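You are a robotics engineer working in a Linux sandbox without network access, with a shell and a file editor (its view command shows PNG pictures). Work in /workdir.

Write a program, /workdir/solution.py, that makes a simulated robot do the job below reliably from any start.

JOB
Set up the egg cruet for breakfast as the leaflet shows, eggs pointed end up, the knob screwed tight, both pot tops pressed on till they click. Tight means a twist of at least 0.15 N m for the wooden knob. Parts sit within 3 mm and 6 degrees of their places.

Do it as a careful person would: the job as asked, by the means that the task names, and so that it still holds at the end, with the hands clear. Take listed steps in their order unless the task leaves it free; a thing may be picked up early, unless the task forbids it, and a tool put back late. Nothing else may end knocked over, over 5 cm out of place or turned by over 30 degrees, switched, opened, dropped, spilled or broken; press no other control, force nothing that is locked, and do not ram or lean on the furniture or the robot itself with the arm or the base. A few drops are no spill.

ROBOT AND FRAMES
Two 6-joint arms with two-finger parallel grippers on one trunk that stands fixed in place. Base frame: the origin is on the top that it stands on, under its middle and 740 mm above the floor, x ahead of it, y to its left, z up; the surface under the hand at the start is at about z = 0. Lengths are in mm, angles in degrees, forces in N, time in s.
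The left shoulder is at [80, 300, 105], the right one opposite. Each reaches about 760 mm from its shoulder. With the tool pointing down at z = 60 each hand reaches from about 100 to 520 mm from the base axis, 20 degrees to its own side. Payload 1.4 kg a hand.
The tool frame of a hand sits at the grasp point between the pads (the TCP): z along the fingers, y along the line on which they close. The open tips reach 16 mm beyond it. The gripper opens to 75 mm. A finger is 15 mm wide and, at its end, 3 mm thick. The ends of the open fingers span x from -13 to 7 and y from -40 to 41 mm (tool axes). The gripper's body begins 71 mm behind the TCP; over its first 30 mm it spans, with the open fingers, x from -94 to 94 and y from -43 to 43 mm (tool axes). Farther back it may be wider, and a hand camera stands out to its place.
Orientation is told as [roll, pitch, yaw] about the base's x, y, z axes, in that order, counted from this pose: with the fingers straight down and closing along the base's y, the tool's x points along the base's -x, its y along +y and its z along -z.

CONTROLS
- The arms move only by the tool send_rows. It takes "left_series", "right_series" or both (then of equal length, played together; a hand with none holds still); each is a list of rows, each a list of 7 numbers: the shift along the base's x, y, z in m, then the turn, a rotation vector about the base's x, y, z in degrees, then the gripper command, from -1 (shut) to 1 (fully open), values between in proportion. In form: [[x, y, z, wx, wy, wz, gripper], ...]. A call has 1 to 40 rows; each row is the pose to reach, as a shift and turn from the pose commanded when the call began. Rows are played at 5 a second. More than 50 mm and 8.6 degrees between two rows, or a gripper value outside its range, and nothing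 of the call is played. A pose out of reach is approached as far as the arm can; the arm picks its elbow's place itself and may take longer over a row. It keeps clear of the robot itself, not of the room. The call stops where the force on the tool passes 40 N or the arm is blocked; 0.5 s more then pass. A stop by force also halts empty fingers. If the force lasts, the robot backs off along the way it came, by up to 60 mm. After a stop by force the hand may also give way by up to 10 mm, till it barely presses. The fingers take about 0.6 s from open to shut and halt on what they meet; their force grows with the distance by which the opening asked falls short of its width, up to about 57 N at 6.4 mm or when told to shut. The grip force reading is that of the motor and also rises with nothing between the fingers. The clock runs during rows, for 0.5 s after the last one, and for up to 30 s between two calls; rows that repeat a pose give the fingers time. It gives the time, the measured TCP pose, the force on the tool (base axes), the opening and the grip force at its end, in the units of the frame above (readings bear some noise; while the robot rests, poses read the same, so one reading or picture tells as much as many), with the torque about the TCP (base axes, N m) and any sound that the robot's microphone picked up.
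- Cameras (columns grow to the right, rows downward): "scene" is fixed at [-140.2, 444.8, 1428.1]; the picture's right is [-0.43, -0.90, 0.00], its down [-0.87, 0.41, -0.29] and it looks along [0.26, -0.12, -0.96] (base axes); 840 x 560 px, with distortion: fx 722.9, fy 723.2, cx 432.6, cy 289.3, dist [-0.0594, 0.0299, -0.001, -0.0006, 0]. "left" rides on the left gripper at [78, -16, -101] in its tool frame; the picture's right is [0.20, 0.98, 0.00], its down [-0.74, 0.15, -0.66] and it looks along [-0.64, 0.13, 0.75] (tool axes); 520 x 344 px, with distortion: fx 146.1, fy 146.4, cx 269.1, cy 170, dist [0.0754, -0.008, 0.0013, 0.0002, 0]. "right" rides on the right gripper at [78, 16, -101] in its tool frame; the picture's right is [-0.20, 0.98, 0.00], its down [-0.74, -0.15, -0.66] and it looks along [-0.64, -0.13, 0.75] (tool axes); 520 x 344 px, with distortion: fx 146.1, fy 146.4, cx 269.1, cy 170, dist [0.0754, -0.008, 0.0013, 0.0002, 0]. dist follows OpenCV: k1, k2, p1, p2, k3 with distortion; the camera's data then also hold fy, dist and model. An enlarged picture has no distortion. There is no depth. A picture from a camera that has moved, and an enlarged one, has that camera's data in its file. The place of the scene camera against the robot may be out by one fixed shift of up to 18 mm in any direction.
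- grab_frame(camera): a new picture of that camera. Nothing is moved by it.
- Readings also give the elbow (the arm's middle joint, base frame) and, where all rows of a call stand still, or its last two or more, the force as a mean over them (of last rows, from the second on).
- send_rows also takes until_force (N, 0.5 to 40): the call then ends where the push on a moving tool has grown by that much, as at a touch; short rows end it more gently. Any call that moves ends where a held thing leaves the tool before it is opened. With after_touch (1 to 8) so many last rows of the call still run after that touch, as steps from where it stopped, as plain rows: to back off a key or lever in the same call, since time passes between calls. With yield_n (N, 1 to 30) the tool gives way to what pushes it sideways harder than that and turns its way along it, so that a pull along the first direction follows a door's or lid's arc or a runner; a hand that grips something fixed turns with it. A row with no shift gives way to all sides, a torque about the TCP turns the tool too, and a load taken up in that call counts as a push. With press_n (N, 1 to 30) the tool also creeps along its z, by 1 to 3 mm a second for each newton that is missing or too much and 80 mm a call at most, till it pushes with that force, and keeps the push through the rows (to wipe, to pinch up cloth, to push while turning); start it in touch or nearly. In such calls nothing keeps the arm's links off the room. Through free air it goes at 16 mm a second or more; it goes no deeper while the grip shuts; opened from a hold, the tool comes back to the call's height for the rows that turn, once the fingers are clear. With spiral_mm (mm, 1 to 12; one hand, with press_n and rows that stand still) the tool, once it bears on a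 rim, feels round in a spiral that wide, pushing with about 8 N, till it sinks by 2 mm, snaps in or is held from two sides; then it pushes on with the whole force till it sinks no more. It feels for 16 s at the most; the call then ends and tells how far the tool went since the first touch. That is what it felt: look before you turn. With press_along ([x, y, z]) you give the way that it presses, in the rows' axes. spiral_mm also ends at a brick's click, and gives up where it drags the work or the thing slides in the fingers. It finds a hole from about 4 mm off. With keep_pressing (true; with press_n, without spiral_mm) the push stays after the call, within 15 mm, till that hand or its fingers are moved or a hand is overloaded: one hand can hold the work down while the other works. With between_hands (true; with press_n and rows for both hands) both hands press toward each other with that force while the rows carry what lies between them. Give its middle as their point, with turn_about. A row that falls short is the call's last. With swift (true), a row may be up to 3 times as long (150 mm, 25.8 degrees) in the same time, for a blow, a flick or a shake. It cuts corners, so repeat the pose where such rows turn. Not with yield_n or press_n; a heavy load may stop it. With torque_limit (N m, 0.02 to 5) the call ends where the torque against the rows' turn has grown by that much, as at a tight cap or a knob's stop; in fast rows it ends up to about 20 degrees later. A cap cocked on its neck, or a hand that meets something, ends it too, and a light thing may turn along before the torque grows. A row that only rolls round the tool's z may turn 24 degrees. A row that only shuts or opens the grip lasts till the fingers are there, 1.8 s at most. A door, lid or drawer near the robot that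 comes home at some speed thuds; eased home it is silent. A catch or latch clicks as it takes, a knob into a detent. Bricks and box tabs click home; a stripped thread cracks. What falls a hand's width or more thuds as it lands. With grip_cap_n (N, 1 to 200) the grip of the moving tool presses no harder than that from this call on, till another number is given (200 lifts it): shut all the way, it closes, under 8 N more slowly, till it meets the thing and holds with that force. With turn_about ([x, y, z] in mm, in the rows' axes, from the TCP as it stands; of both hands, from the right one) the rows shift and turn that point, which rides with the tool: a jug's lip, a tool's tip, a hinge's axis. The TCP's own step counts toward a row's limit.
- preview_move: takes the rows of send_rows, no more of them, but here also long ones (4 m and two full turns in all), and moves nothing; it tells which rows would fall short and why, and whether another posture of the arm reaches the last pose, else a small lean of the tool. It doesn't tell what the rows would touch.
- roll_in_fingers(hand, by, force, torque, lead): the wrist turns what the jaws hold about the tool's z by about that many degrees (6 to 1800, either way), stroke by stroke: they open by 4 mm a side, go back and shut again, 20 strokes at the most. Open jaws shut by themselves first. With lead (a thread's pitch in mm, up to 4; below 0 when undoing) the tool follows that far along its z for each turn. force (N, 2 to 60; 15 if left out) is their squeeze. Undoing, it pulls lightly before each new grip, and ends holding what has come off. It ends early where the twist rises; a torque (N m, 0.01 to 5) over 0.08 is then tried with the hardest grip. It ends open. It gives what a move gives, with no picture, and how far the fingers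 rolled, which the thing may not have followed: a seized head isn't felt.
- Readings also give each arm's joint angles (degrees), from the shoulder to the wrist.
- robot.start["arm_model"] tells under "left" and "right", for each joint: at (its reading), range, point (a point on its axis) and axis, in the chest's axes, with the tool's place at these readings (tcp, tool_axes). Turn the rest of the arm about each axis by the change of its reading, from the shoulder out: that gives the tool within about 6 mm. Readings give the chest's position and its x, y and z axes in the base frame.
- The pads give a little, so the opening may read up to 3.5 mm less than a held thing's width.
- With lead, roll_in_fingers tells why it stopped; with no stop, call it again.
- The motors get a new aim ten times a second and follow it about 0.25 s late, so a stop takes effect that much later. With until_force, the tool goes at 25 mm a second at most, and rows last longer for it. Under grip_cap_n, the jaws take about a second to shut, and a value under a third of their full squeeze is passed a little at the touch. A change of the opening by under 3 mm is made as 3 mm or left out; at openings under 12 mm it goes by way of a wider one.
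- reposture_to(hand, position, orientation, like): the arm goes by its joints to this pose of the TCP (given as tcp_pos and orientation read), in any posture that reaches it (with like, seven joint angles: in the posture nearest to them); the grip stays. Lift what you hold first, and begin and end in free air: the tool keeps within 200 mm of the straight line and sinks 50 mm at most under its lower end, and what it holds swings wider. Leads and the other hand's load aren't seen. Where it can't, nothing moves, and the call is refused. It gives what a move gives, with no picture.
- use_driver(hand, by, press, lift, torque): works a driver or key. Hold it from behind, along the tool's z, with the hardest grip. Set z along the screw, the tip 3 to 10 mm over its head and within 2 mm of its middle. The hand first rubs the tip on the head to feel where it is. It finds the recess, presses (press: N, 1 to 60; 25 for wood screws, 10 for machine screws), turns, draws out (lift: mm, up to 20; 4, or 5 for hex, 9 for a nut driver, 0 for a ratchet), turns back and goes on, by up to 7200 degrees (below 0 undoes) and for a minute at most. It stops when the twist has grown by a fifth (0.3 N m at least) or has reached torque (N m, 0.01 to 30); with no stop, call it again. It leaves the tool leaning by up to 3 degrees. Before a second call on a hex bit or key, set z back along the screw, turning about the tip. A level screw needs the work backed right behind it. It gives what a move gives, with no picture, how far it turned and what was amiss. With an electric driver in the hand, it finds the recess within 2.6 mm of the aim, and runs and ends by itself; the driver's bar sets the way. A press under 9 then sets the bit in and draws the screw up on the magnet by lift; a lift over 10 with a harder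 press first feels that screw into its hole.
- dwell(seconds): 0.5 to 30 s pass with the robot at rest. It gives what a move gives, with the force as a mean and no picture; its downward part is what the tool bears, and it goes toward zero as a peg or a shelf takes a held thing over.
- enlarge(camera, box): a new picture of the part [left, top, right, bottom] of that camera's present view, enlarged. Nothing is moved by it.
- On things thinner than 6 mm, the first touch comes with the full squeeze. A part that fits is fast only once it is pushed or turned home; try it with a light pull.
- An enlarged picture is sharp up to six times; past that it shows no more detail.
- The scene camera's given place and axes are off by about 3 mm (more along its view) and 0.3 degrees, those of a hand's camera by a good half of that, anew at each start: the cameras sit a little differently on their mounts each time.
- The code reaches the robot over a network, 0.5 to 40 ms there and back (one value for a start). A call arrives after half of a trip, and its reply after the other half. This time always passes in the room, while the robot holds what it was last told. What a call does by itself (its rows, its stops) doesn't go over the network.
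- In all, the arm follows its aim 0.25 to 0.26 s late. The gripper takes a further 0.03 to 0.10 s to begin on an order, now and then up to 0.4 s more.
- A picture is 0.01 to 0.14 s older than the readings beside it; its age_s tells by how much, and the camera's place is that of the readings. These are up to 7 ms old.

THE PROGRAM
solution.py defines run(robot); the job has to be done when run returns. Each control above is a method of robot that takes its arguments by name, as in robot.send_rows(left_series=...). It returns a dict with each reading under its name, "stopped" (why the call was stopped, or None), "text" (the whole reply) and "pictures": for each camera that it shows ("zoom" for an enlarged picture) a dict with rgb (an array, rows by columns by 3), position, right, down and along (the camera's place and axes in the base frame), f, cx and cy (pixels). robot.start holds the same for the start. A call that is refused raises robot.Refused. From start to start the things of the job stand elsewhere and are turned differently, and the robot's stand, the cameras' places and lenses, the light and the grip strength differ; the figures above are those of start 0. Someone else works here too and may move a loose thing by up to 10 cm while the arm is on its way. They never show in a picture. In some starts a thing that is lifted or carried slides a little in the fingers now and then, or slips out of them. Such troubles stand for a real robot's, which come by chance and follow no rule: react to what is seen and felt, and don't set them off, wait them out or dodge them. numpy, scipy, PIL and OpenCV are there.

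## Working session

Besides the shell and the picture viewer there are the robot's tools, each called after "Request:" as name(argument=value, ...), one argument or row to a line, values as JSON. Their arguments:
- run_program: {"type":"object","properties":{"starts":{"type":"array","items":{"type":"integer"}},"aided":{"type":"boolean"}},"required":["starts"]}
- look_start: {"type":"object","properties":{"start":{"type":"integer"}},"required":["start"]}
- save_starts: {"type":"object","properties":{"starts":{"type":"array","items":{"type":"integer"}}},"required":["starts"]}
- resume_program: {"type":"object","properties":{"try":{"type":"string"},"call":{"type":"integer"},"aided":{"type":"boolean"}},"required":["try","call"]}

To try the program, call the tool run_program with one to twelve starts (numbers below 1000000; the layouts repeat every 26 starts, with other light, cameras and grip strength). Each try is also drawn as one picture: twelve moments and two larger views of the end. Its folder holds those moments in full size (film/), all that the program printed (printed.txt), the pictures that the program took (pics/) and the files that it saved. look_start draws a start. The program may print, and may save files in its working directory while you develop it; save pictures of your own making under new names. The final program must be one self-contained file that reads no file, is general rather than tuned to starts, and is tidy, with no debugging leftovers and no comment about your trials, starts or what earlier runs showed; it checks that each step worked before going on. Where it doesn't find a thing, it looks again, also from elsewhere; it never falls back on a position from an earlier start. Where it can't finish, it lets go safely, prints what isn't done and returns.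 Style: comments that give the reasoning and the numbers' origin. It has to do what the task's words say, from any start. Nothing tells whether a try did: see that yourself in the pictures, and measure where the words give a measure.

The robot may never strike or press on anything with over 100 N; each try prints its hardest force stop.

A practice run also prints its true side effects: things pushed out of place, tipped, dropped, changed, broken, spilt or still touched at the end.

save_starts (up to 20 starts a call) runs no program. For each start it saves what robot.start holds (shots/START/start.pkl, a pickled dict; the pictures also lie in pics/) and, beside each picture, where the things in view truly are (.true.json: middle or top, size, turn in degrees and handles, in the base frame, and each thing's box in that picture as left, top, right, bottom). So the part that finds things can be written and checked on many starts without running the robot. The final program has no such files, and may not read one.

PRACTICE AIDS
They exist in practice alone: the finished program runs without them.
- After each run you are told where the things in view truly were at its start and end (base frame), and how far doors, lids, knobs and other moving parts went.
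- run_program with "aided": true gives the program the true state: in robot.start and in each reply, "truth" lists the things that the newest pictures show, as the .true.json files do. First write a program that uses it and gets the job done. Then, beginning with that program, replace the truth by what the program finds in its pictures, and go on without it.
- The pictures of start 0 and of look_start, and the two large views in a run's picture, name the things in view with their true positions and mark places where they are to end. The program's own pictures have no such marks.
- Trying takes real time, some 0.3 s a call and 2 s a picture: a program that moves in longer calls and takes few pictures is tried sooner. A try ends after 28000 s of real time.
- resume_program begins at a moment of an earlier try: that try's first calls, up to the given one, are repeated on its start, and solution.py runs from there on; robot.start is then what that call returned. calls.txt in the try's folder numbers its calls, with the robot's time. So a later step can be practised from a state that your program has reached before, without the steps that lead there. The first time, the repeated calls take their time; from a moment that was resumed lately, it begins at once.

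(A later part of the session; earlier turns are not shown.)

```bash
cd /workdir && cat src/c_vision.py src/d_arm.py
```

```text
# ---------------------------------------------------------------- fitting shapes to pictures

def camera_pose(data):
    return frame(data["position"], rot(rotvec(np.c_[data["right"], data["down"], data["along"]])))


class Picture:
    """One image and its lens. `camera` is the pose, shared by pictures taken from one place."""

    def __init__(self, data, camera):
        self.rgb, self.camera = np.asarray(data["rgb"]), camera
        self.f = np.array([data["f"], data.get("fy", data["f"])], float)
        self.centre = np.array([data["cx"], data["cy"]], float) - 0.5
        self.dist = np.array(data.get("dist", np.zeros(5)), float)
        self.size = np.array(self.rgb.shape[1::-1])
        self.maps = {}
        # A root makes edges in dark and bright parts count alike; colour counts extra, as shine hardly alters it.
        r, g, b = cv2.split(np.sqrt(cv2.GaussianBlur(self.rgb.astype(np.float32), (0, 0), 0.8) + 12.0) * 22.0)
        self.image = cv2.merge([(r + g + b) / 3, 1.1 * (r - g), 0.6 * (r + g - 2 * b)])

    def project(self, points):
        p = self.camera.local(points)
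        depth = np.maximum(p[..., 2], 1.0)
        x, y = p[..., 0] / depth, p[..., 1] / depth
        k1, k2, p1, p2, k3 = self.dist
        # The lens polynomial folds back beyond the picture's corners.
        r2 = np.minimum(x * x + y * y, 0.3 * ((self.size / self.f) ** 2).sum())
        gain = 1 + r2 * (k1 + r2 * (k2 + r2 * k3)) + np.clip(2 * p1 * y + 2 * p2 * x, -0.05, 0.05)
        return np.stack([x * gain + p2 * r2, y * gain + p1 * r2], -1) * self.f + self.centre

    def holds(self, pixels, border=3):
        return ((pixels > border) & (pixels < self.size - 1 - border)).all(-1)

    def sample(self, pixels, image=None):
        maps = np.clip(pixels, -9, 3000).astype(np.float32)
        return cv2.remap(self.image if image is None else image, maps, None, cv2.INTER_LINEAR, borderMode=cv2.BORDER_REPLICATE)

    def shows(self, points, screens):
        seen = self.holds(self.project(points))
        for screen in screens:
            if seen.any():
                seen[seen] = ~screen.hides(points[seen], self.camera.p)
        return seen

    def colours(self, points):
        """Brightness against the picture's, redness and yellowness; as logarithms, so the exposure drops out."""
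        pixels = np.clip(self.project(points) + 0.5, 0, self.size - 1).astype(int)
        r, g, b = np.moveaxis(np.log(self.rgb[pixels[..., 1], pixels[..., 0]] + 8.0), -1, 0)
        return np.stack([g - np.log(np.median(self.rgb[::8, ::8, 1]) + 8.0), r - g, g - b], -1)

    def edge_maps(self, slop):
        """For eight directions: is there such an edge within `slop` pixels, more than is usual around here?"""
        if slop not in self.maps:
            gx, gy = (cv2.Scharr(self.image, -1, *order, scale=1 / 32) for order in ((1, 0), (0, 1)))
            xx, yy, xy = (gx * gx).sum(2), (gy * gy).sum(2), (gx * gy).sum(2)
            power, angle = np.hypot(xx - yy, 2 * xy), np.degrees(np.arctan2(2 * xy, xx - yy)) / 2
            clear = power / (power + 3.5 ** 2 + 0.5 * cv2.dilate(power, np.ones((3, 3)))) * 1.5
            maps = []
            for k in range(8):
                m = (clear * np.exp(-(wrap(angle - 22.5 * k, 180.0) / 22.0) ** 2)).astype(np.float32)
                m = cv2.dilate(m, cv2.getStructuringElement(cv2.MORPH_ELLIPSE, (2 * slop - 1,) * 2))
                maps.append(np.pad(cv2.GaussianBlur(m, (0, 0), 0.6 * slop) - 0.7 * cv2.blur(m, (10 * slop + 5,) * 2), 1))
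            self.maps[slop] = np.array(maps)
        return self.maps[slop]

    def outline(self, thing, spacing):
        """Points every `spacing` pixels on the thing's edges, with their directions, in its own frame."""
        eye = thing.local(self.camera.p)
        chosen = [s.edges(eye) for s in thing.solids]
        start = np.concatenate([s.start[i] for s, i in zip(thing.solids, chosen)])
        step = np.concatenate([s.step[i] for s, i in zip(thing.solids, chosen)])
        a, b = self.project(thing.world(start)), self.project(thing.world(start + step))
        length = norm(b - a, axis=1) * (self.holds(a, -25) & self.holds(b, -25))
        end = np.cumsum(length)
        marks = np.arange(spacing / 2, end[-1], spacing)
        i = np.searchsorted(end, marks)
        self.picked = (chosen, i, 1 - (end[i] - marks) / length[i])  #DEV
        return start[i] + step[i] * (1 - (end[i] - marks) / length[i])[:, None], unit(step[i])


class Edges:
    """The visible model edges of some things in one picture."""

    def __init__(self, picture, things, screens, spacing=4.0):
        self.picture, self.things = picture, things
        parts = [picture.outline(t, spacing) for t in things]
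        owner = np.concatenate([np.full(len(p), k) for k, (p, _) in enumerate(parts)])
        local = np.concatenate([p for p, _ in parts])
        world = np.concatenate([t.world(p) for t, (p, _) in zip(things, parts)])
        along = np.concatenate([d @ t.R.T for t, (_, d) in zip(things, parts)])
        seen = picture.shows(world, dict.fromkeys([*things, *screens]))
        self.seen = seen  #DEV
        self.owner, self.local, self.pixels = owner[seen], local[seen], picture.project(world[seen])
        self.along = unit(picture.project(world[seen] + 0.2 * along[seen]) - self.pixels)
        self.across = self.along[:, ::-1] * [1, -1]

    def world(self):
        R, p = np.array([t.R for t in self.things]), np.array([t.p for t in self.things])
        return np.einsum("nij,nj->ni", R[self.owner], self.local) + p[self.owner]

    def support(self, pixels, slop):
        """How well the edges would fit at other pixels; one figure for each set of them."""
        maps = self.picture.edge_maps(slop)
        way = np.round(np.degrees(np.arctan2(self.across[:, 1], self.across[:, 0])) / 22.5).astype(int) % 8
        cell = np.clip(pixels + 1.5, 0, self.picture.size + 1).astype(int)
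        return maps[way, cell[..., 1], cell[..., 0]].mean(-1)

    def measure(self, reach):
        """For each point the clearest picture edges within `reach` pixels that run the same way."""
        steps = np.arange(-reach - 1.5, reach + 1.6, 0.5)
        line = self.pixels[:, None] + steps[:, None] * self.across[:, None]
        strips = [self.picture.sample(line + k * self.along[:, None]) for k in (-1.5, 0.0, 1.5)]
        mean = sum(strips) / 3
        slope = norm(mean[:, 2:] - mean[:, :-2], axis=2)
        skew = norm(strips[2] - strips[0], axis=2)[:, 1:-1] / 3
        before, here, after = slope[:, :-2], slope[:, 1:-1], slope[:, 2:]
        clear = here ** 2 / (here ** 2 + 3.0 ** 2) * np.exp(-(skew[:, 1:-1] / (0.45 * here + 0.5)) ** 2)
        clear *= (here >= before) & (here > after)
        place = steps[2:-2] + 0.25 * (after - before) / np.maximum(2 * here - before - after, 1e-6)
        best = np.argsort(-clear, axis=1)[:, :5]
        self.clear, self.place = np.take_along_axis(clear, best, 1), np.take_along_axis(place, best, 1)
        self.place[self.clear == 0] = 0.0


def spread_of(body):
    return np.diag(body.doubt) if body.doubt.ndim == 1 else body.doubt


def fit(pictures, things, screens, free, blur=(3.0, 1.5, 0.8)):
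    """Moves the `free` cameras and things, each within its doubt, till the model's edges lie on the pictures'.

    `blur` is how many pixels off an edge may lie, round by round. Returns the share of edges that were found.
    """
    spread = linalg.block_diag(*[spread_of(body) for body in free])
    spread = spread[:, spread.any(0)]
    state = np.zeros(spread.shape[1])
    for width in blur:
        sets = [e for e in (Edges(p, things, screens) for p in pictures) if len(e.owner)]
        for edges in sets:
            edges.measure(np.ceil(2.5 * width + 1))
        for _ in range(5):
            H, g = np.eye(len(state)), -state
            found, count = np.zeros(len(things)), np.zeros(len(things))
            for edges in sets:
                picture, points = edges.picture, edges.world()
                pixels = picture.project(points)
                pull = np.stack([((picture.project(points + 0.1 * d) - pixels) * edges.across).sum(1) * 10 for d in np.eye(3)], 1)
                miss = edges.place - ((pixels - edges.pixels) * edges.across).sum(1)[:, None]
                # The shapes are known to about 0.12 mm, which counts where a pixel is smaller than that.
                variance = width ** 2 + (0.12 * norm(pull, axis=1)) ** 2
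                match = edges.clear * np.exp(-0.5 * miss ** 2 / variance[:, None])
                weight = match.sum(1) / (match.sum(1) + 0.25)
                miss = (match ** 2 * miss).sum(1) / np.maximum((match ** 2).sum(1), 1e-12)
                J = np.zeros((len(points), 6 * len(free)))
                for k, body in enumerate(free):
                    sign = np.array([body in (t, t.parent) for t in things])[edges.owner] - float(body is picture.camera)
                    rows = sign != 0
                    if rows.any():
                        J[rows, 6 * k:6 * k + 6] = sign[rows, None] * np.c_[pull[rows], np.radians(np.cross(points[rows] - body.p, pull[rows]))]
                J = J @ spread
                number = np.bincount(edges.owner, minlength=len(things))
                found += np.bincount(edges.owner, match.max(1), len(things))
                count += number
                # Neighbouring points err together, so a long outline doesn't count in proportion.
                weight /= variance * np.sqrt(1 + number[edges.owner] / 40)
                H, g = H + J.T @ (J * weight[:, None]), g + J.T @ (weight * miss)
            step = np.linalg.solve(H, g)
            state = state + step
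            for body, by in zip(free, (spread @ step).reshape(-1, 6)):
                if by.any():
                    move = moved(body.pose, by) @ inv(body.pose)
                    for rider in [body] + [t for t in dict.fromkeys([*things, *screens]) if t.parent is body]:
                        rider.pose = move @ rider.pose
    covariance = spread @ np.linalg.solve(H, spread.T)
    for k, body in enumerate(free):
        body.covariance = covariance[6 * k:6 * k + 6, 6 * k:6 * k + 6]
    for thing, hits, number in zip(things, found, count):
        thing.score, thing.count = hits / max(number, 1), number
    return found.sum() / max(count.sum(), 1)


def swivel_search(picture, things, screens, pivot, span):
    """The likeliest turns of the camera about `pivot`, up to `span` degrees about each axis."""
    edges = Edges(picture, things, screens, spacing=5.0)
    arm = edges.world() - pivot
    flow = np.array([picture.project(pivot + arm @ rot(d)) - edges.pixels for d in np.eye(3)])
    turns = grid(*[np.arange(-span, span + 0.1, 1.0)] * 3)
    score = edges.support(edges.pixels + np.tensordot(turns, flow, 1), 3)
    best = []
    for _ in range(4):
        best.append(turns[np.argmax(score)])
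        score[norm(turns - best[-1], axis=1) < 2.5] = -9
    return best


SCATTER = np.random.default_rng(0).normal(size=(5000, 6)) * np.linspace(0.3, 1.6, 5000)[:, None]


def hunt(pictures, thing, screens):
    """For a thing that is farther off than `fit` can pull it: tries poses all over its doubt and keeps the best."""
    def attempt(pose):
        thing.pose = pose
        return fit(pictures, [thing], screens, [thing]) + 0.04 * (pose is start)

    start, edges = thing.pose, Edges(pictures[-1], [thing], screens, spacing=7.0)
    tries = [start]
    if len(edges.owner) > 5:
        poses = moved(start, SCATTER @ spread_of(thing).T)
        tries += list(poses[np.argsort(-edges.support(pictures[-1].project(carry(poses, edges.local)), 3))[:4]])
    attempt(max(tries, key=attempt))
# ---------------------------------------------------------------- the arms

def own_room(q):
    """How far the hand is from where the robot refuses to bring it nearer its own shoulder (fitted to preview_move)."""
    poses = chain(q)
    shoulder, elbow = poses[1][..., :3, 3], poses[2][..., :3, 3]
    lens, tips, palm = np.moveaxis(carry(poses[-1], [(78, 0, -101), (-30, 0, 19), (-34, 0, -57)]), -2, 0)
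    along = np.clip(((lens - shoulder) * (elbow - shoulder)).sum(-1, keepdims=True) / UPPER ** 2, 0, 1)
    gaps = (lens - shoulder - along * (elbow - shoulder), lens - shoulder, tips - shoulder, palm - 87 * Z)
    return np.min([norm(gap, axis=-1) - least for gap, least in zip(gaps, (62, 72, 95, 131))], axis=0)


def rows_along(corners, speed=1.0):
    """Joint angles row by row along straight legs; `speed` 1 is 30 mm or 6.5 degrees a row, eased at both ends."""
    fine = np.concatenate([np.linspace(a, b, 12) for a, b in zip(corners, corners[1:])])
    tools = chain(fine)[-1]
    steps = change(tools[:-1], tools[1:])
    way = np.r_[0, np.cumsum(np.max([norm(steps[:, :3], axis=1) / 30, norm(steps[:, 3:], axis=1) / 6.5,
                                     np.abs(np.diff(fine, axis=0)).max(1) / 9], axis=0) + 1e-9)] / speed
    strides = np.r_[0.3, 0.65, np.ones(max(int(way[-1] - 0.8), 0)), 0.6, 0.25]
    marks = np.cumsum(strides) / strides.sum() * way[-1]
    return np.stack([np.interp(marks, way, angles) for angles in fine.T], 1)


class Arm:
    """One arm, and how its true pose differs from its readings, as learnt from what its camera sees."""

    # How far off these may be at first: the foot's place and turn, the six joint zeros, the hand on the wrist.
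    DOUBT = np.array([12, 12, 8, 0.6, 0.6, 0.6, 1.2, 1.2, 1.5, 2.5, 2.5, 3.0, 0.8, 0.8, 0.8, 0.2, 0.2, 0.2])
    # What no model foretells (degrees a joint): play in the gears, most in the first, and give under load.
    PLAY = np.array([0.2, 0.12, 0.15, 0.2, 0.2, 0.2])
    # Stiffness of the joints in N mm a degree, from how far they yielded while pressing.
    SPRINGS = np.array([1400, 1400, 1400, 350, 350, 350])

    def __init__(self, robot, hand):
        self.robot, self.hand = robot, hand
        self.foot, self.heard = frame((60.0, 300.0 * SIDE[hand], 0.0)), ""
        self.note(robot.start)
        self.mount = inv(self.foot @ chain(self.q)[-1]) @ camera_pose(robot.start["pictures"][hand])
        self.errors, self.covariance, self.sightings = np.zeros(18), np.diag(self.DOUBT ** 2), []
        self.rest = np.eye(4)
        self.jaws, self.held, self.in_hand, self.album = 75.0, None, None, []

    def note(self, reply):
        def value(name):
            return np.array(reply[f"{self.hand}_{name}"], float)

        read = frame(value("tcp_pos"), Rotation.from_euler("xyz", value("orientation"), degrees=True).as_matrix())
        self.q = joints_for(inv(self.foot) @ read @ FINGERS_DOWN)
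        self.width, self.force, self.torque = float(value("width")), value("force"), value("wrist_torque")
        self.reply = reply
        self.heard += str(reply.get("heard") or "")
        if reply.get("stopped") or reply.get("heard"):  #DEV
            say("  !!", self.hand, reply.get("stopped"), reply.get("heard"), self.width, self.force)  #DEV

    @property
    def clicked(self):
        return "snap" in self.heard or "click" in self.heard

    def model(self, q, errors):
        return moved(self.foot, errors[..., :6]) @ chain(q + errors[..., 6:12])[-1] @ moved(np.eye(4), errors[..., 12:])

    def tool_at(self, q):
        return self.rest @ self.model(q, self.errors)

    @property
    def tool(self):
        return self.tool_at(self.q)

    def joints(self, tool):
        """The readings at which the tool is truly at this pose."""
        foot, wrist = self.rest @ moved(self.foot, self.errors[:6]), moved(np.eye(4), self.errors[12:])
        return joints_for(inv(foot) @ tool @ inv(wrist)) - self.errors[6:12]

    def slack(self, q):
        return np.minimum(slack(q), slack(q + self.errors[6:12]))

    def slopes(self, q):
        """The camera's poses at these readings, and how each of the errors moves them."""
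        errors = self.errors + np.r_[np.zeros((1, 18)), 0.01 * np.eye(18)]
        cameras = self.model(q[:, None], errors) @ self.mount
        return cameras[:, 0], 100 * change(cameras[:, :1], cameras[:, 1:]).swapaxes(1, 2)

    def noise(self, slopes):
        play = slopes[..., 6:12] * self.PLAY
        return play @ play.swapaxes(-1, -2) + np.diag([0.4] * 3 + [0.08] * 3) ** 2

    def camera(self):
        slopes = self.slopes(self.q[None])[1][0]
        return Thing("camera", self.tool @ self.mount, np.linalg.cholesky(slopes @ self.covariance @ slopes.T + self.noise(slopes)))

    def learn(self, camera):
        """Fits the errors to all sightings, one for each posture; what is left of the newest holds till the arm travels on."""
        self.sightings = [s for s in self.sightings if np.abs(s[0] - self.q).max() > 8] + [(self.q, camera.pose, camera.covariance)]
        q, seen, covariance = (np.array(column) for column in zip(*self.sightings))
        for step in range(4):
            cameras, slopes = self.slopes(q)
            whiten = inv(np.linalg.cholesky(4 * covariance + self.noise(slopes)))
            J, miss = whiten @ slopes, whiten @ change(cameras, seen)[..., None]
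            trust = 1 / np.sqrt(1 + (step > 1) * (miss ** 2).sum(1, keepdims=True) / 15)
            J, miss = (J * trust).reshape(-1, 18), (miss * trust).ravel()
            self.covariance = inv(J.T @ J + np.diag(self.DOUBT ** -2.0))
            self.errors = self.errors + self.covariance @ (J.T @ miss - self.errors / self.DOUBT ** 2)
        self.rest = camera.pose @ inv(self.model(self.q, self.errors) @ self.mount)

    def body(self, q):
        """Rough hulls of upper arm, forearm and hand at these readings."""
        poses = [self.foot @ pose for pose in chain(q)]
        ball = 52 * unit(grid(*[(-1, 0, 1)] * 3))
        limbs = [Hull(np.r_[ball + a[:3, 3], ball + b[:3, 3]]) for a, b in zip(poses[1:4], poses[2:5])]
        return Thing("arm", solids=limbs + [Hull(carry(poses[-1], hand_points(75)))], margin=10.0)

    def play(self, path, **options):
        """Sends joint angles as rows, counted from the readings, so that the sag under the command is kept.

        Returns False if the call was stopped. 20 rows a call stay under half a turn, as a rotation vector must.
        """
        tools = chain(np.vstack([self.q, path]))[-1]
        for k in range(0, len(tools) - 1, 20):
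            steps = change(tools[k], tools[k + 1:k + 21])
            rows = np.c_[steps[:, :3] / 1000, steps[:, 3:], np.full(len(steps), self.jaws / 37.5 - 1)]
            self.note(self.robot.send_rows(**{f"{self.hand}_series": rows.round(6).tolist()}, **options))
            if self.reply["stopped"]:
                return False
        return True

    def set_jaws(self, opening, **options):
        self.jaws = float(np.clip(opening, 0, 75))
        self.play([self.q] * 2, **options)

    def line(self, target, stride=10.0, **options):
        """A straight move, `stride` mm a row, slowing at its end. A small correction lands best as one row."""
        start = self.tool
        way = change(start, target)
        rows = max(norm(way[:3]) / stride, norm(way[3:]) / 5)
        strides = np.r_[np.ones(int(rows) + 1), [0.5, 0.25] * int(norm(way[:3]) > 4)]
        return self.play(self.joints(moved(start, np.outer(np.cumsum(strides) / strides.sum(), way))), **options)

    def settle(self, target):
        """Comes down on a nearby pose from 6 mm above it, the first joint always from the same side.

        The joints stick and the gears have play; arriving alike each time, they also err alike.
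        """
        start = self.tool
        way = change(start, shift(Z, 6.0) @ target)
        rows = int(max(norm(way[:3]) / 10, norm(way[3:]) / 5)) + 2
        lead = moved(start, np.outer(np.arange(1, rows + 1) / rows, way))
        path = self.joints(np.r_[lead, shift(Z, (6, 5, 3.7, 2.5, 1.3, 0.4, 0)) @ target])
        path[rows - 1:rows + 2, 0] += (0.7, 0.35, 0.1)
        return self.play(path)

    def rise(self, by, stride=10.0, **options):
        return self.line(shift(Z, by) @ self.tool, stride, **options)

    def levers(self):
        """How many mm the tool rises for a radian of each joint."""
        return (chain(self.q + np.degrees(1e-3) * np.eye(6))[-1][:, 2, 3] - chain(self.q)[-1][2, 3]) * 1e3

    def give(self):
        """How many mm the tool yields to a newton from below."""
        return np.radians(self.levers() ** 2 / self.SPRINGS).sum()

    def bear(self, newtons):
        """Presses straight down by so much more. Merely aiming lower would also push the soft arm's hand sideways."""
        rows = int(abs(newtons) / 2.5) + 1
        return self.play(self.q - np.outer(np.arange(1, rows + 1) / rows, newtons * self.levers() / self.SPRINGS))
```

```bash
cd /workdir && cat src/e_scene.py src/f_bench.py
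```

```text
# ---------------------------------------------------------------- searching pictures

ROUND = ("column", "cup", "egg", "nest", "pot", "top", "knob")
# The tilts at which a part comes to rest when it is not standing, worked out from its outline.
LYING = {"column": (93,), "cup": (80, 180), "egg": (92,), "pot": (90,), "top": (90, 180), "knob": (90,),
         "spoon": (90, -90), "gallery": (161,)}
# Wide bounds on `Picture.colours`, lower and upper, for the things that may look so. Bare metal mirrors the trays.
PALETTE = {
    ("tray",): ((-1.5, 0.08, -0.05), (0.4, 0.6, 0.4)),
    ("block",): ((-1.5, 0.08, 0.16), (0.5, 0.7, 1.0)),
    ("leaflet",): ((-0.3, -0.08, -0.12), (1.5, 0.2, 0.2)),
    ("egg",): ((-0.9, 0.15, 0.12), (0.9, 0.8, 0.8)),
    ("cup",): ((-1.6, -3.0, -0.4), (0.5, -0.2, 0.2)),
    ("knob",): ((-3.0, 0.03, -0.15), (-0.35, 0.6, 0.4)),
    ("top", "silver"): ((-0.85, -0.14, -0.18), (1.5, 0.27, 0.4)),
    ("top", "gold"): ((-1.1, -0.05, 0.35), (1.5, 0.5, 3.0)),
    ("column", "spoon"): ((-1.6, -0.2, -0.2), (1.5, 0.45, 0.5)),
    ("base", "gallery", "pot"): ((-3.0, -0.12, -0.2), (1.5, 0.27, 0.27)),
}
CELL = 24.0
TABLE = grid(np.arange(-24, 560, CELL), np.arange(-720, 721, CELL), 0)


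def suits(kind, colours):
    return np.any([((colours > low) & (colours < high)).all(-1) for kinds, (low, high) in PALETTE.items() if kind in kinds], axis=0)


def box_around(picture, points, least):
    """The part of a picture that holds the points: of the picture's shape, and at least `least` pixels wide."""
    pixels = np.clip(picture.project(points), 0, picture.size)
    size = picture.size * min(1.0, max(least / picture.size[0], *(1.15 * np.ptp(pixels, axis=0) / picture.size)))
    corner = np.clip((pixels.min(0) + pixels.max(0) - size) / 2, 0, picture.size - size)
    return np.r_[corner, corner + size].astype(int).tolist()


def tiles_over(picture, cells):
    """Boxes to enlarge, with the table cells that each shows whole, at about 1.2 pixels a mm."""
    scale = picture.f[0] / np.median(picture.camera.local(cells)[:, 2])
    size = picture.size * np.clip(scale / 1.2, 1 / 6, 0.6)
    corners = grid(*[np.linspace(0, 1, 21)] * 2) * (picture.size - size)
    pixels = np.clip(picture.project(cells[:, None] + grid((-36, 36), (-36, 36), (0, 50))), 0, picture.size)
    shows = ((pixels.min(1) >= corners[:, None] - 1) & (pixels.max(1) <= corners[:, None] + size + 1)).all(-1)
    while shows.sum(1).max() > 2:
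        best = np.argmax(shows @ (1 / np.sqrt(shows.sum(0) + 1)))
        yield np.r_[corners[best], corners[best] + size].astype(int).tolist(), cells[shows[best]]
        shows[:, shows[best]] = False


@functools.lru_cache(maxsize=None)
def extent(kind):
    return np.array([np.min([s.low for s in SHAPES[kind]], axis=0), np.max([s.high for s in SHAPES[kind]], axis=0)])


def size_of(kind):
    return np.ptp(extent(kind), axis=0)


@functools.lru_cache(maxsize=None)
def resting(kind, tilt):
    """The pose of a thing that rests at this tilt with its middle over the origin."""
    pose = turn(Y, float(tilt))
    if tilt and kind in LYING:
        pose[:3, 3] = -carry(pose, extent(kind)).mean(0)
        pose[2, 3] -= carry(pose, np.concatenate([s.start for s in SHAPES[kind]]))[:, 2].min()
    return pose


def search(picture, kind, solids, tilt, cells):
    """Slides a thing's outline over the table cells in every turn. Returns the best scores and their poses."""
    size = size_of(kind).max()
    around = cells[:, None] + grid(*[np.linspace(-1, 1, 5) * max(size / 4, 14)] * 2, 12)
    cells = cells[suits(kind, picture.colours(around)).sum(1) > 2]
    if not len(cells):
        return []
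    step = 2.0 if size < 110 else 6.0
    period = 360 if tilt % 180 or solids != SHAPES[kind] else 0 if kind in ROUND else 90 if kind == "gallery" else 180
    yaws = np.linspace(0, period, int(np.radians(period) * size / 3 / step) + 1, endpoint=False)
    offsets = grid(*[np.arange(step - CELL, CELL, 2 * step) / 2] * 2, 0)
    span = np.median(norm(cells - picture.camera.p, axis=1)) / 7
    patches = np.unique(np.round(cells[:, :2] / span), axis=0, return_inverse=True)[1].ravel()
    hits = []
    for patch in range(patches.max() + 1):
        spots = (cells[patches == patch, None] + offsets).reshape(-1, 3)
        middle = spots.mean(0)
        scale = picture.f[0] / picture.camera.local(middle)[2]
        drift = picture.project(spots) - picture.project(middle)
        scores = np.zeros((len(yaws), len(spots)))
        for k, yaw in enumerate(yaws):
            probe = Thing(kind, frame(middle) @ turn(Z, yaw) @ resting(kind, tilt), solids=solids)
            edges = Edges(picture, [probe], [], max(size * scale / 14, 2.0))
            if len(edges.owner) > 15:
                # Perspective makes the outline grow and shear as it slides.
                points = np.vstack([edges.world(), middle])
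                flow = picture.project(points + np.eye(3)[:, None]) - picture.project(points)
                pixels = edges.pixels + drift[:, None] + np.tensordot(spots - middle, flow[:, :-1] - flow[:, -1:], 1)
                scores[k] = edges.support(pixels, 2 if step * scale < 3.5 else 3) * min(1.0, len(edges.owner) / 30)
        for _ in range(3):
            k, i = np.unravel_index(np.argmax(scores), scores.shape)
            hits.append((scores[k, i], frame(spots[i]) @ turn(Z, yaws[k]) @ resting(kind, tilt)))
            scores[:, norm(spots - spots[i], axis=1) < size / 2] = 0.0
    return hits
# ---------------------------------------------------------------- what lies on the table

# In the order of searching: what is large or has a colour of its own comes first and explains edges away for the rest.
WANTED = {"base": 1, "tray": 2, "leaflet": 1, "block": 1, "cup": 4, "egg": 4, "gallery": 1, "column": 1, "pot": 2,
          "top": 2, "knob": 1, "spoon": 4}
# Two of a kind, and which of their colour figures is the greater for the second: brightness or yellowness.
PAIRS = {"pot": ("pepper", "salt", 0), "top": ("silver", "gold", 2)}
# By how many degrees a part may turn in the fingers between two looks, about the tool's axes. An egg's turn hardly shows.
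LOOSENESS = {"egg": (0.1, 0.1, 0.0), "gallery": (0.7, 3.0, 2.0), "spoon": (3.0, 3.0, 2.0)}

# A camera's whole picture and its enlarged tiles, each with the table cells to search, and what may hide them.
View = collections.namedtuple("View", "whole tiles screens")


def resting_doubt(thing, mm):
    """A thing that rests on something known can only be off along the table, and in its turn if that shows."""
    if thing.kind in ROUND and abs(thing.pose[2, 2]) > 0.9:
        return np.array([mm, mm, 0, 0, 0, 0])
    return mm * np.array([1, 1, 0, 0, 0, min(130 / np.abs(thing.R @ size_of(thing.kind))[:2].max(), 3.0)])


def gauge(arm, picture):
    """Finds how the held part sits in the fingers, unless the picture shows it just as before.

    A bright part mirrors what it nears, and edges behind it then pass for its own. So only the first three
    pictures of a grip count, and they count together, as the part stays while the background changes.
    """
    picture = copy.copy(picture)
    picture.camera = Thing("camera", arm.mount)
    part, hand = Thing(arm.held.kind, arm.in_hand), Thing("hand", solids=hand_solids(arm.width), margin=0.5)
    doubt = np.eye(6)
    doubt[:3, 3:] = np.radians(np.cross(np.eye(3), part.p)).T
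    doubt *= (1.0, 0.3, 1.0) + LOOSENESS.get(part.kind, (0.7, 3.0, 0.0))
    part.doubt = doubt / 1000
    unmoved = fit([picture], [part], [hand], [part], (0.8,))
    part.doubt = doubt * (4 if unmoved < 0.3 else 1.5)
    hunt([picture], part, [hand])
    arm.held.score, arm.held.count = max(part.score, unmoved), part.count
    say("  held %.2f %.2f" % (unmoved, part.score), "SLID" * int(part.score > unmoved + 0.15 and len(arm.album) > 0), change(arm.in_hand, part.pose), arm.width)  #DEV
    if part.score > unmoved + 0.15 or not arm.album:
        arm.album, arm.in_hand = [], part.pose
    if len(arm.album) < 3:
        arm.album.append(picture)
        part.pose, part.doubt = arm.in_hand, doubt
        fit(arm.album, [part], [hand], [part], (3.0, 2.5, 1.5, 0.8))
        arm.in_hand = part.pose
    arm.held.pose = arm.tool @ arm.in_hand


def middle_of(kind, pose):
    return carry(pose, extent(kind)).mean(0)


class Bench:
    """The arms and the things, kept up to date with the cameras."""

    def __init__(self, robot):
        self.robot = robot
        self.arms = [Arm(robot, hand) for hand in SIDE]
        self.stand, self.table = Thing("stand", margin=5.0), Thing("table")
        self.eye = Thing("camera", camera_pose(robot.start["pictures"]["scene"]))
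        self.parts = [Thing(kind, name=name) for kind, number in WANTED.items() for name in PAIRS.get(kind, [kind] * number)[:number]]
        for part in self.parts:
            part.known = False
        self.vacated, self.shunned, self.ring_shades = [], [], []
        self.busy, self.tight = (None, None), False

    @property
    def things(self):
        return [t for t in self.parts if t.root.known]

    @property
    def missing(self):
        return [t for t in self.parts if not t.known and t.kind not in ("nest", "leaflet")]

    def all(self, kind):
        return [t for t in self.things if kind in (t.kind, t.name)]

    def one(self, kind):
        return next(t for t in self.parts if kind in (t.kind, t.name))

    def other(self, arm):
        return self.arms[arm is self.arms[0]]

    def perch(self, thing):
        """A seat just where the thing is now."""
        host, depth = (thing.seat.host, thing.seat.depth) if thing.seat else (self.table, 0.0)
        return Seat(host, inv(host.pose) @ thing.pose, depth)

    def holes(self):
        """The block's holes, for a spoon with its hollow toward the robot."""
        return [Seat(self.one("block"), frame((0, y, 76.0 - COLLAR)), COLLAR) for y in (-75, -25, 25, 75)]

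    def steps(self):
        """The leaflet, picture by picture: a part's name and its seats."""
        base, white = self.one("base"), RING_X * np.sign(np.median(self.ring_shades or [1.0]))
        yield "column", [Seat(base, shift(Z, PLATE), ROD_TOP - PLATE)]
        yield "cup", [Seat(base, frame(p), 13.0) for p in grid((PEG_XY, -PEG_XY), (PEG_XY, -PEG_XY), PLATE)]
        yield "salt", [Seat(base, frame((white, 0, PLATE)), 9.2)]
        yield "pepper", [Seat(base, frame((-white, 0, PLATE)), 9.2)]
        yield "silver", [Seat(self.one("salt"), shift(Z, 46.0), 8.0)]
        yield "gold", [Seat(self.one("pepper"), shift(Z, 46.0), 8.0)]
        yield "egg", [Seat(cup, shift(Z, 25.5), 19.5) for cup in self.parts if cup.kind == "cup"]
        yield "gallery", [Seat(base, shift(Z, 96.0), ROD_TOP - 96.0)]
        yield "knob", [Seat(base, shift(Z, KNOB_HOME), ROD_TOP - KNOB_HOME)]
        yield "spoon", [Seat(self.one("gallery"), turn(Z, 90.0 * k) @ frame((-SLOT_X, 0, 6.0 - COLLAR)), COLLAR) for k in range(4)]

    def racks(self, part):
        """The empty seats in which a part that can't stand by itself may wait."""
        if part.kind == "spoon":
            seats = dict(self.steps())["spoon"] + self.holes()
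            seats = [Seat(s.host, s.local @ turn(Z, way), s.depth) for s in seats for way in (0.0, 180.0)]
        else:
            seats = [Seat(nest, np.eye(4), 12.0) for nest in self.all("nest") if part.kind == "egg"]
        return [s for s in seats if self.vacant(s, part)]

    def vacant(self, seat, part):
        return all(t is part or norm(t.p - seat.pose[:3, 3]) > 20 for t in self.all(part.kind))

    def floor(self, points):
        """The points set down on the table, a tray or the base's plate."""
        points = points * (1, 1, 0)
        for thing in self.all("tray") + self.all("base"):
            inside = (np.abs(thing.local(points)) < extent(thing.kind)[1])[..., :2].all(-1)
            points = points + inside[..., None] * Z * (PLATE if thing.kind == "base" else TRAY_FLOOR)
        return points

    def lose(self, thing):
        say("LOST", thing.name, thing.p, thing.score, thing.count)  #DEV
        self.vacated.append((thing.kind, thing.pose))
        thing.known, thing.seat, thing.parent = False, None, None

    def picture(self, name, camera, box=None):
        if box is None:
            return Picture(self.robot.grab_frame(camera=name)["pictures"][name], camera)
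        return Picture(self.robot.enlarge(camera=name, box=box)["pictures"]["zoom"], camera)

    def view(self, name, whole, cells, screens):
        tiles = [(self.picture(name, whole.camera, box), part) for box, part in tiles_over(whole, cells)]
        near = cKDTree(cells).query(TABLE)[0] < 120
        return View([(whole, TABLE[near & whole.holds(whole.project(TABLE))])], tiles, screens)

    def candidates(self, part, tilts, views):
        """Where the views seem to show the part, with all that sits in it; the most convincing first."""
        kind, known, large = part.kind, self.things, size_of(part.kind).max() > 110
        riders = [t for t in self.parts if t.seat and t.root is part]
        solids = part.solids + [s.carried(inv(part.pose) @ t.pose) for t in riders for s in t.solids]
        # The leaflet stands behind the base; farther off, walls and doors look much like it.
        reach = 350 if kind == "leaflet" else np.inf
        # What has gone astray may also sit in a seat.
        seats = [s for s in dict(self.steps()).get(part.name, []) if self.vacant(s, part)] + self.racks(part)
        seats = [s for s in seats if s.host.root.known and any(k == kind for k, _ in self.vacated)]
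        hits, tried, explained = [], [], {}
        for view in views:
            for picture, cells in view.whole if large else view.tiles:
                cells = self.floor(cells[norm(cells - self.one("base").p, axis=1) < reach])
                hits += [(*hit, None, picture, view.screens + known) for tilt in tilts for hit in search(picture, kind, solids, tilt, cells)]
                hits += [(1.0, s.pose, s, picture, view.screens + known) for s in seats if picture.holds(picture.project(s.pose[:3, 3]), 30)]
        for score, pose, seat, picture, screens in sorted(hits, key=lambda hit: -hit[0]):
            if score < 0.15 or len(tried) > WANTED[kind] + len(seats) + 8:
                break
            thing = Thing(kind, pose, solids=solids)
            thing.seat = seat
            body = thing.skin(max(4.0, size_of(kind).max() // 20))
            body = thing.world(0.7 * body + 0.3 * body.mean(0))
            if any(norm(change(t.pose, pose) * (1, 1, 1, 0.2, 0.2, 0.2)) < size_of(kind).max() / 4 for t in tried):
                continue
            seen = picture.shows(body + 3 * Z, screens)
            if seen.mean() < 0.3 or (not seat and any((t.distance(body + 3 * Z) < -0.5).mean() > 0.03 for t in known)):
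                continue
            thing.colour = np.median(picture.colours(body[seen]), axis=0)
            if not riders and not suits(kind, thing.colour):
                continue
            thing.doubt = resting_doubt(thing, 1.0 if seat else 4.0) + (0, 0, 6.0 * large, 0, 0, 0)
            fit([picture], [thing], screens, [thing], (2.0, 1.2, 0.8))
            tried.append(thing)
            edges = Edges(picture, [thing], screens)
            if picture not in explained:
                explained[picture] = cKDTree(Edges(picture, known + [self.stand], [], 2.0).pixels)
            new = (explained[picture].query(edges.pixels)[0] > 2.0).sum() / max(len(Edges(picture, [thing], []).owner), 20)
            thing.score = (thing.score + edges.support(edges.pixels, 2)) * min(1.0, new / 0.6, seen.mean() / 0.5) if new else 0.0
        return sorted(tried, key=lambda t: -t.score)

    def recognise(self, views, anyhow=False):
        """Searches the views for the missing things."""
        for kind in WANTED:
            # Only the knob is laid out on its side, and spoons stand in their block; what has gone astray may lie anyhow.
            astray = [pose for k, pose in self.vacated if k == kind]
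            tilts = {"leaflet": (30,), "spoon": ()}.get(kind, (0,)) + LYING.get(kind, ()) * bool(anyhow or astray or kind == "knob")
            wanted = [t for t in self.parts if t.kind == kind and not t.known]
            found = self.candidates(wanted[0], tilts, views) if wanted else []
            for thing in found:
                thing.score -= 0.15 * sum(norm(change(pose, thing.pose) * (1, 1, 1, 0.3, 0.3, 0.3)) < 8 for pose in astray)
            if found:  #DEV
                say("cand", kind, *[f'{t.score:.2f}@{t.p[0]:.0f},{t.p[1]:.0f}/{tilt_of(t.pose):.0f}' for t in found[:WANTED[kind] + 2]])  #DEV
                self.robot.cands(kind, found, WANTED[kind]-len(self.all(kind)))  #DEV
            for thing in sorted(found, key=lambda t: -t.score):
                apart = [norm(middle_of(kind, t.pose) - middle_of(kind, thing.pose)) for t in self.all(kind)]
                if wanted and thing.score > 0.78 and min(apart, default=np.inf) > 0.8 * np.median(size_of(kind)):
                    self.adopt(wanted.pop(0), thing)
            if kind == "tray" and not self.arms[0].sightings:
                self.level_eye(views[0])
        for view in views:
            for picture, _ in view.whole + view.tiles:
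                self.compare_rings(picture, view.screens + self.things)
        for kind, (*names, telling) in PAIRS.items():
            if len(self.all(kind)) == 2 and not any(t.seat for t in self.all(kind)):
                for thing, name in zip(sorted(self.all(kind), key=lambda t: t.colour[telling]), names):
                    thing.name = name

    def adopt(self, part, found):
        """Takes a find for a missing part. What sits in the part has moved with it."""
        tilt, pose = round(tilt_of(found.pose)), found.pose
        if not found.seat:
            pose[2, 3] = self.floor(middle_of(part.kind, pose))[2] + resting(part.kind, tilt)[2, 3]
        if part.kind == "tray":
            for thing in [t for t in self.things if found.distance(t.p + 2 * Z) < 0 and t.root.p[2] < 1]:
                thing.pose = shift(Z, TRAY_FLOOR) @ thing.pose
        if part.kind in ("base", "block") and part.R[:, 0] @ pose[:3, 0] < 0:
            pose = pose @ turn(Z, 180.0)
        move = pose @ inv(part.pose)
        for rider in [t for t in self.parts if t.root is part]:
            rider.pose = move @ rider.pose
        part.known, part.seat, part.colour, part.doubt = True, found.seat, found.colour, resting_doubt(part, 2.5)
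        if part.kind == "egg" and tilt == 0 and not part.seat:
            nest = Thing("nest", pose, part.doubt)
            self.parts = [t for t in self.parts if t.kind != "nest" or norm(t.p - nest.p) > 30] + [nest]
            part.seat, part.doubt = Seat(nest, np.eye(4), 12.0), resting_doubt(part, 0.7)
        if part.kind == "block" and not self.vacated:
            for spoon, hole in zip([t for t in self.missing if t.kind == "spoon"], self.holes()):
                spoon.known, spoon.seat, spoon.pose, spoon.doubt = True, hole, hole.pose, resting_doubt(spoon, 1.0)

    def level_eye(self, view):
        """The scene camera's given height may be 18 mm off; how large the trays and the base look tells by how much."""
        self.eye.doubt = np.array([0, 0, 10.0, 0.2, 0.2, 0])
        for thing in self.things:
            thing.doubt = resting_doubt(thing, 10.0)
        if self.things:
            fit([p for p, _ in view.whole + view.tiles], self.things, view.screens, [self.eye] + self.things, (5, 3, 2, 1.2, 0.8))
        for thing in self.things:
            thing.doubt = resting_doubt(thing, 1.5)
        say("eye", self.eye.p - self.robot.start["pictures"]["scene"]["position"], np.array([t.score for t in self.things]))  #DEV

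    def find_fingers(self, arm):
        """The camera sits some millimetres off its given place; the open fingers show by how much."""
        camera = Thing("camera", arm.mount, (2.5, 2.5, 2.5, 0, 0, 0))
        whole = Picture(self.robot.start["pictures"][arm.hand], camera)
        close = self.picture(arm.hand, camera, box_around(whole, grid((-10, 8), (-50, 50), (20, -15)), 90))
        roots = Thing("hand", solids=[box(40, 70, -40, -22, at=(-30, 0, 0))])
        if fit([close], fingertips(arm.width), [roots], [camera], (8, 6, 4, 3, 2, 1, 0.7)) > 0.55:
            arm.mount = camera.pose
            return True
        return False

    def look(self, arm, *details):
        """Fits the camera's pose, the things in view and the held one to a new picture, and notes what has gone.

        Each of the details, a set of points, gets an enlarged picture too. Returns the pictures and what hides things.
        """
        self.robot.state(self, "look", arm.hand, details)  #DEV
        camera, held = arm.camera(), arm.held
        wide = self.picture(arm.hand, camera)
        hand = Thing("hand", solids=hand_solids(arm.width), margin=0.5)
        screens = [hand, self.stand, self.other(arm).body(self.other(arm).q)] + [held] * bool(held)
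        things = [t for t in self.things if t not in (held, self.other(arm).held)]
        for thing in things + screens:
            thing.parent = camera if thing in (held, hand) else thing.seat and thing.root
        expected = camera.pose

        def attempt(swivel, blur=(3.0, 2.0, 1.0)):
            camera.pose = frame(arm.tool[:3, 3], rot(swivel)) @ frame(-arm.tool[:3, 3]) @ expected
            hand.pose = camera.pose @ inv(arm.mount)
            if held:
                held.pose = hand.pose @ arm.in_hand
            return fit([wide], things, screens, [camera], blur) if blur else 0.0

        attempt(np.zeros(3), ())
        bare, novice = not things or len(Edges(wide, things, screens).owner) < 100, len(arm.sightings) < 3
        if not bare and (novice or attempt(np.zeros(3)) < 0.45):
            attempt(np.zeros(3), ())
            swivels = [np.zeros(3)] + swivel_search(wide, things, screens, arm.tool[:3, 3], 8.0 if novice else 2.0)
            if attempt(max(swivels, key=attempt)) < 0.25 and novice:
                raise Lost(f"the {arm.hand} camera does not show what it should")
        pictures = [wide] + [self.picture(arm.hand, camera, box_around(wide, points, 120)) for points in details]
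        score = 0  #DEV
        if things:
            fit(pictures, things, screens, [camera] + things, (3.0, 2.0, 1.2, 0.8) if details else (2.0, 1.2, 0.8))
            score = sum(t.score * t.count for t in things) / max(sum(t.count for t in things), 1)  #DEV
            arm.learn(camera)
        for thing in things:
            # Halved certainty, since the things' errors are not independent; and never quite certain.
            thing.doubt = np.minimum(thing.doubt, np.maximum(2 * np.sqrt(np.diag(thing.covariance)), resting_doubt(thing, 0.5)))
        say("look", arm.hand, "%.2f" % score, "BARE" * bare, "cam", change(expected @ inv(arm.mount), arm.tool), *[f'{t.name}{t.score:.2f}/{t.count:.0f}' for t in things if t.count > 12 and t.score < 0.35])  #DEV
        if held:
            gauge(arm, pictures[-1])
        self.robot.fitted(pictures, things + [held] * bool(held), screens)  #DEV
        self.compare_rings(wide, screens + things)
        for thing in sorted(things, key=lambda t: t.seat is not None):
            if thing.root.known and thing.count > 12 and thing.score < 0.28 and norm(thing.p - camera.p) < 380:
                self.second_look(arm.hand, wide, thing, screens + self.things)
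        return pictures, screens

    def second_look(self, name, wide, thing, screens):
        """A thing's edges were not where they should be: is it only a little off, too hidden to tell, or gone?"""
        points = thing.world(thing.skin(6.0))
        if thing.kind == "leaflet" or wide.shows(points, [s for s in screens if s.root is not thing]).mean() < 0.3:
            return
        pictures = [wide, self.picture(name, wide.camera, box_around(wide, points, 130))]
        placed = thing.seat and thing.root.kind == "base"
        doubt, thing.doubt = thing.doubt, resting_doubt(thing, 0.7 if placed else 4.0)
        hunt(pictures, thing, screens)
        thing.doubt = doubt
        say("  second look", thing.name, thing.score, thing.count)  #DEV
        if thing.count > 30 and thing.score < (0.18 if placed else 0.3):
            self.lose(thing)

    def compare_rings(self, picture, screens):
        """Notes how much lighter the ring on the base's +x side looks than the other; shine misleads a single picture."""
        base = self.one("base")
        rings = [base.world(skin(solid, 3.0)) + 0.6 * Z for solid in SHAPES["base"][3:5]]
        seen = [picture.shows(ring, [s for s in screens if s is not base]) for ring in rings]
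        if base.known and min(s.mean() for s in seen) > 0.4 and not any(pot.seat for pot in self.all("pot")):
            self.ring_shades.append(np.subtract(*[np.median(picture.colours(r[s])[:, 0]) for r, s in zip(rings, seen)]))
```

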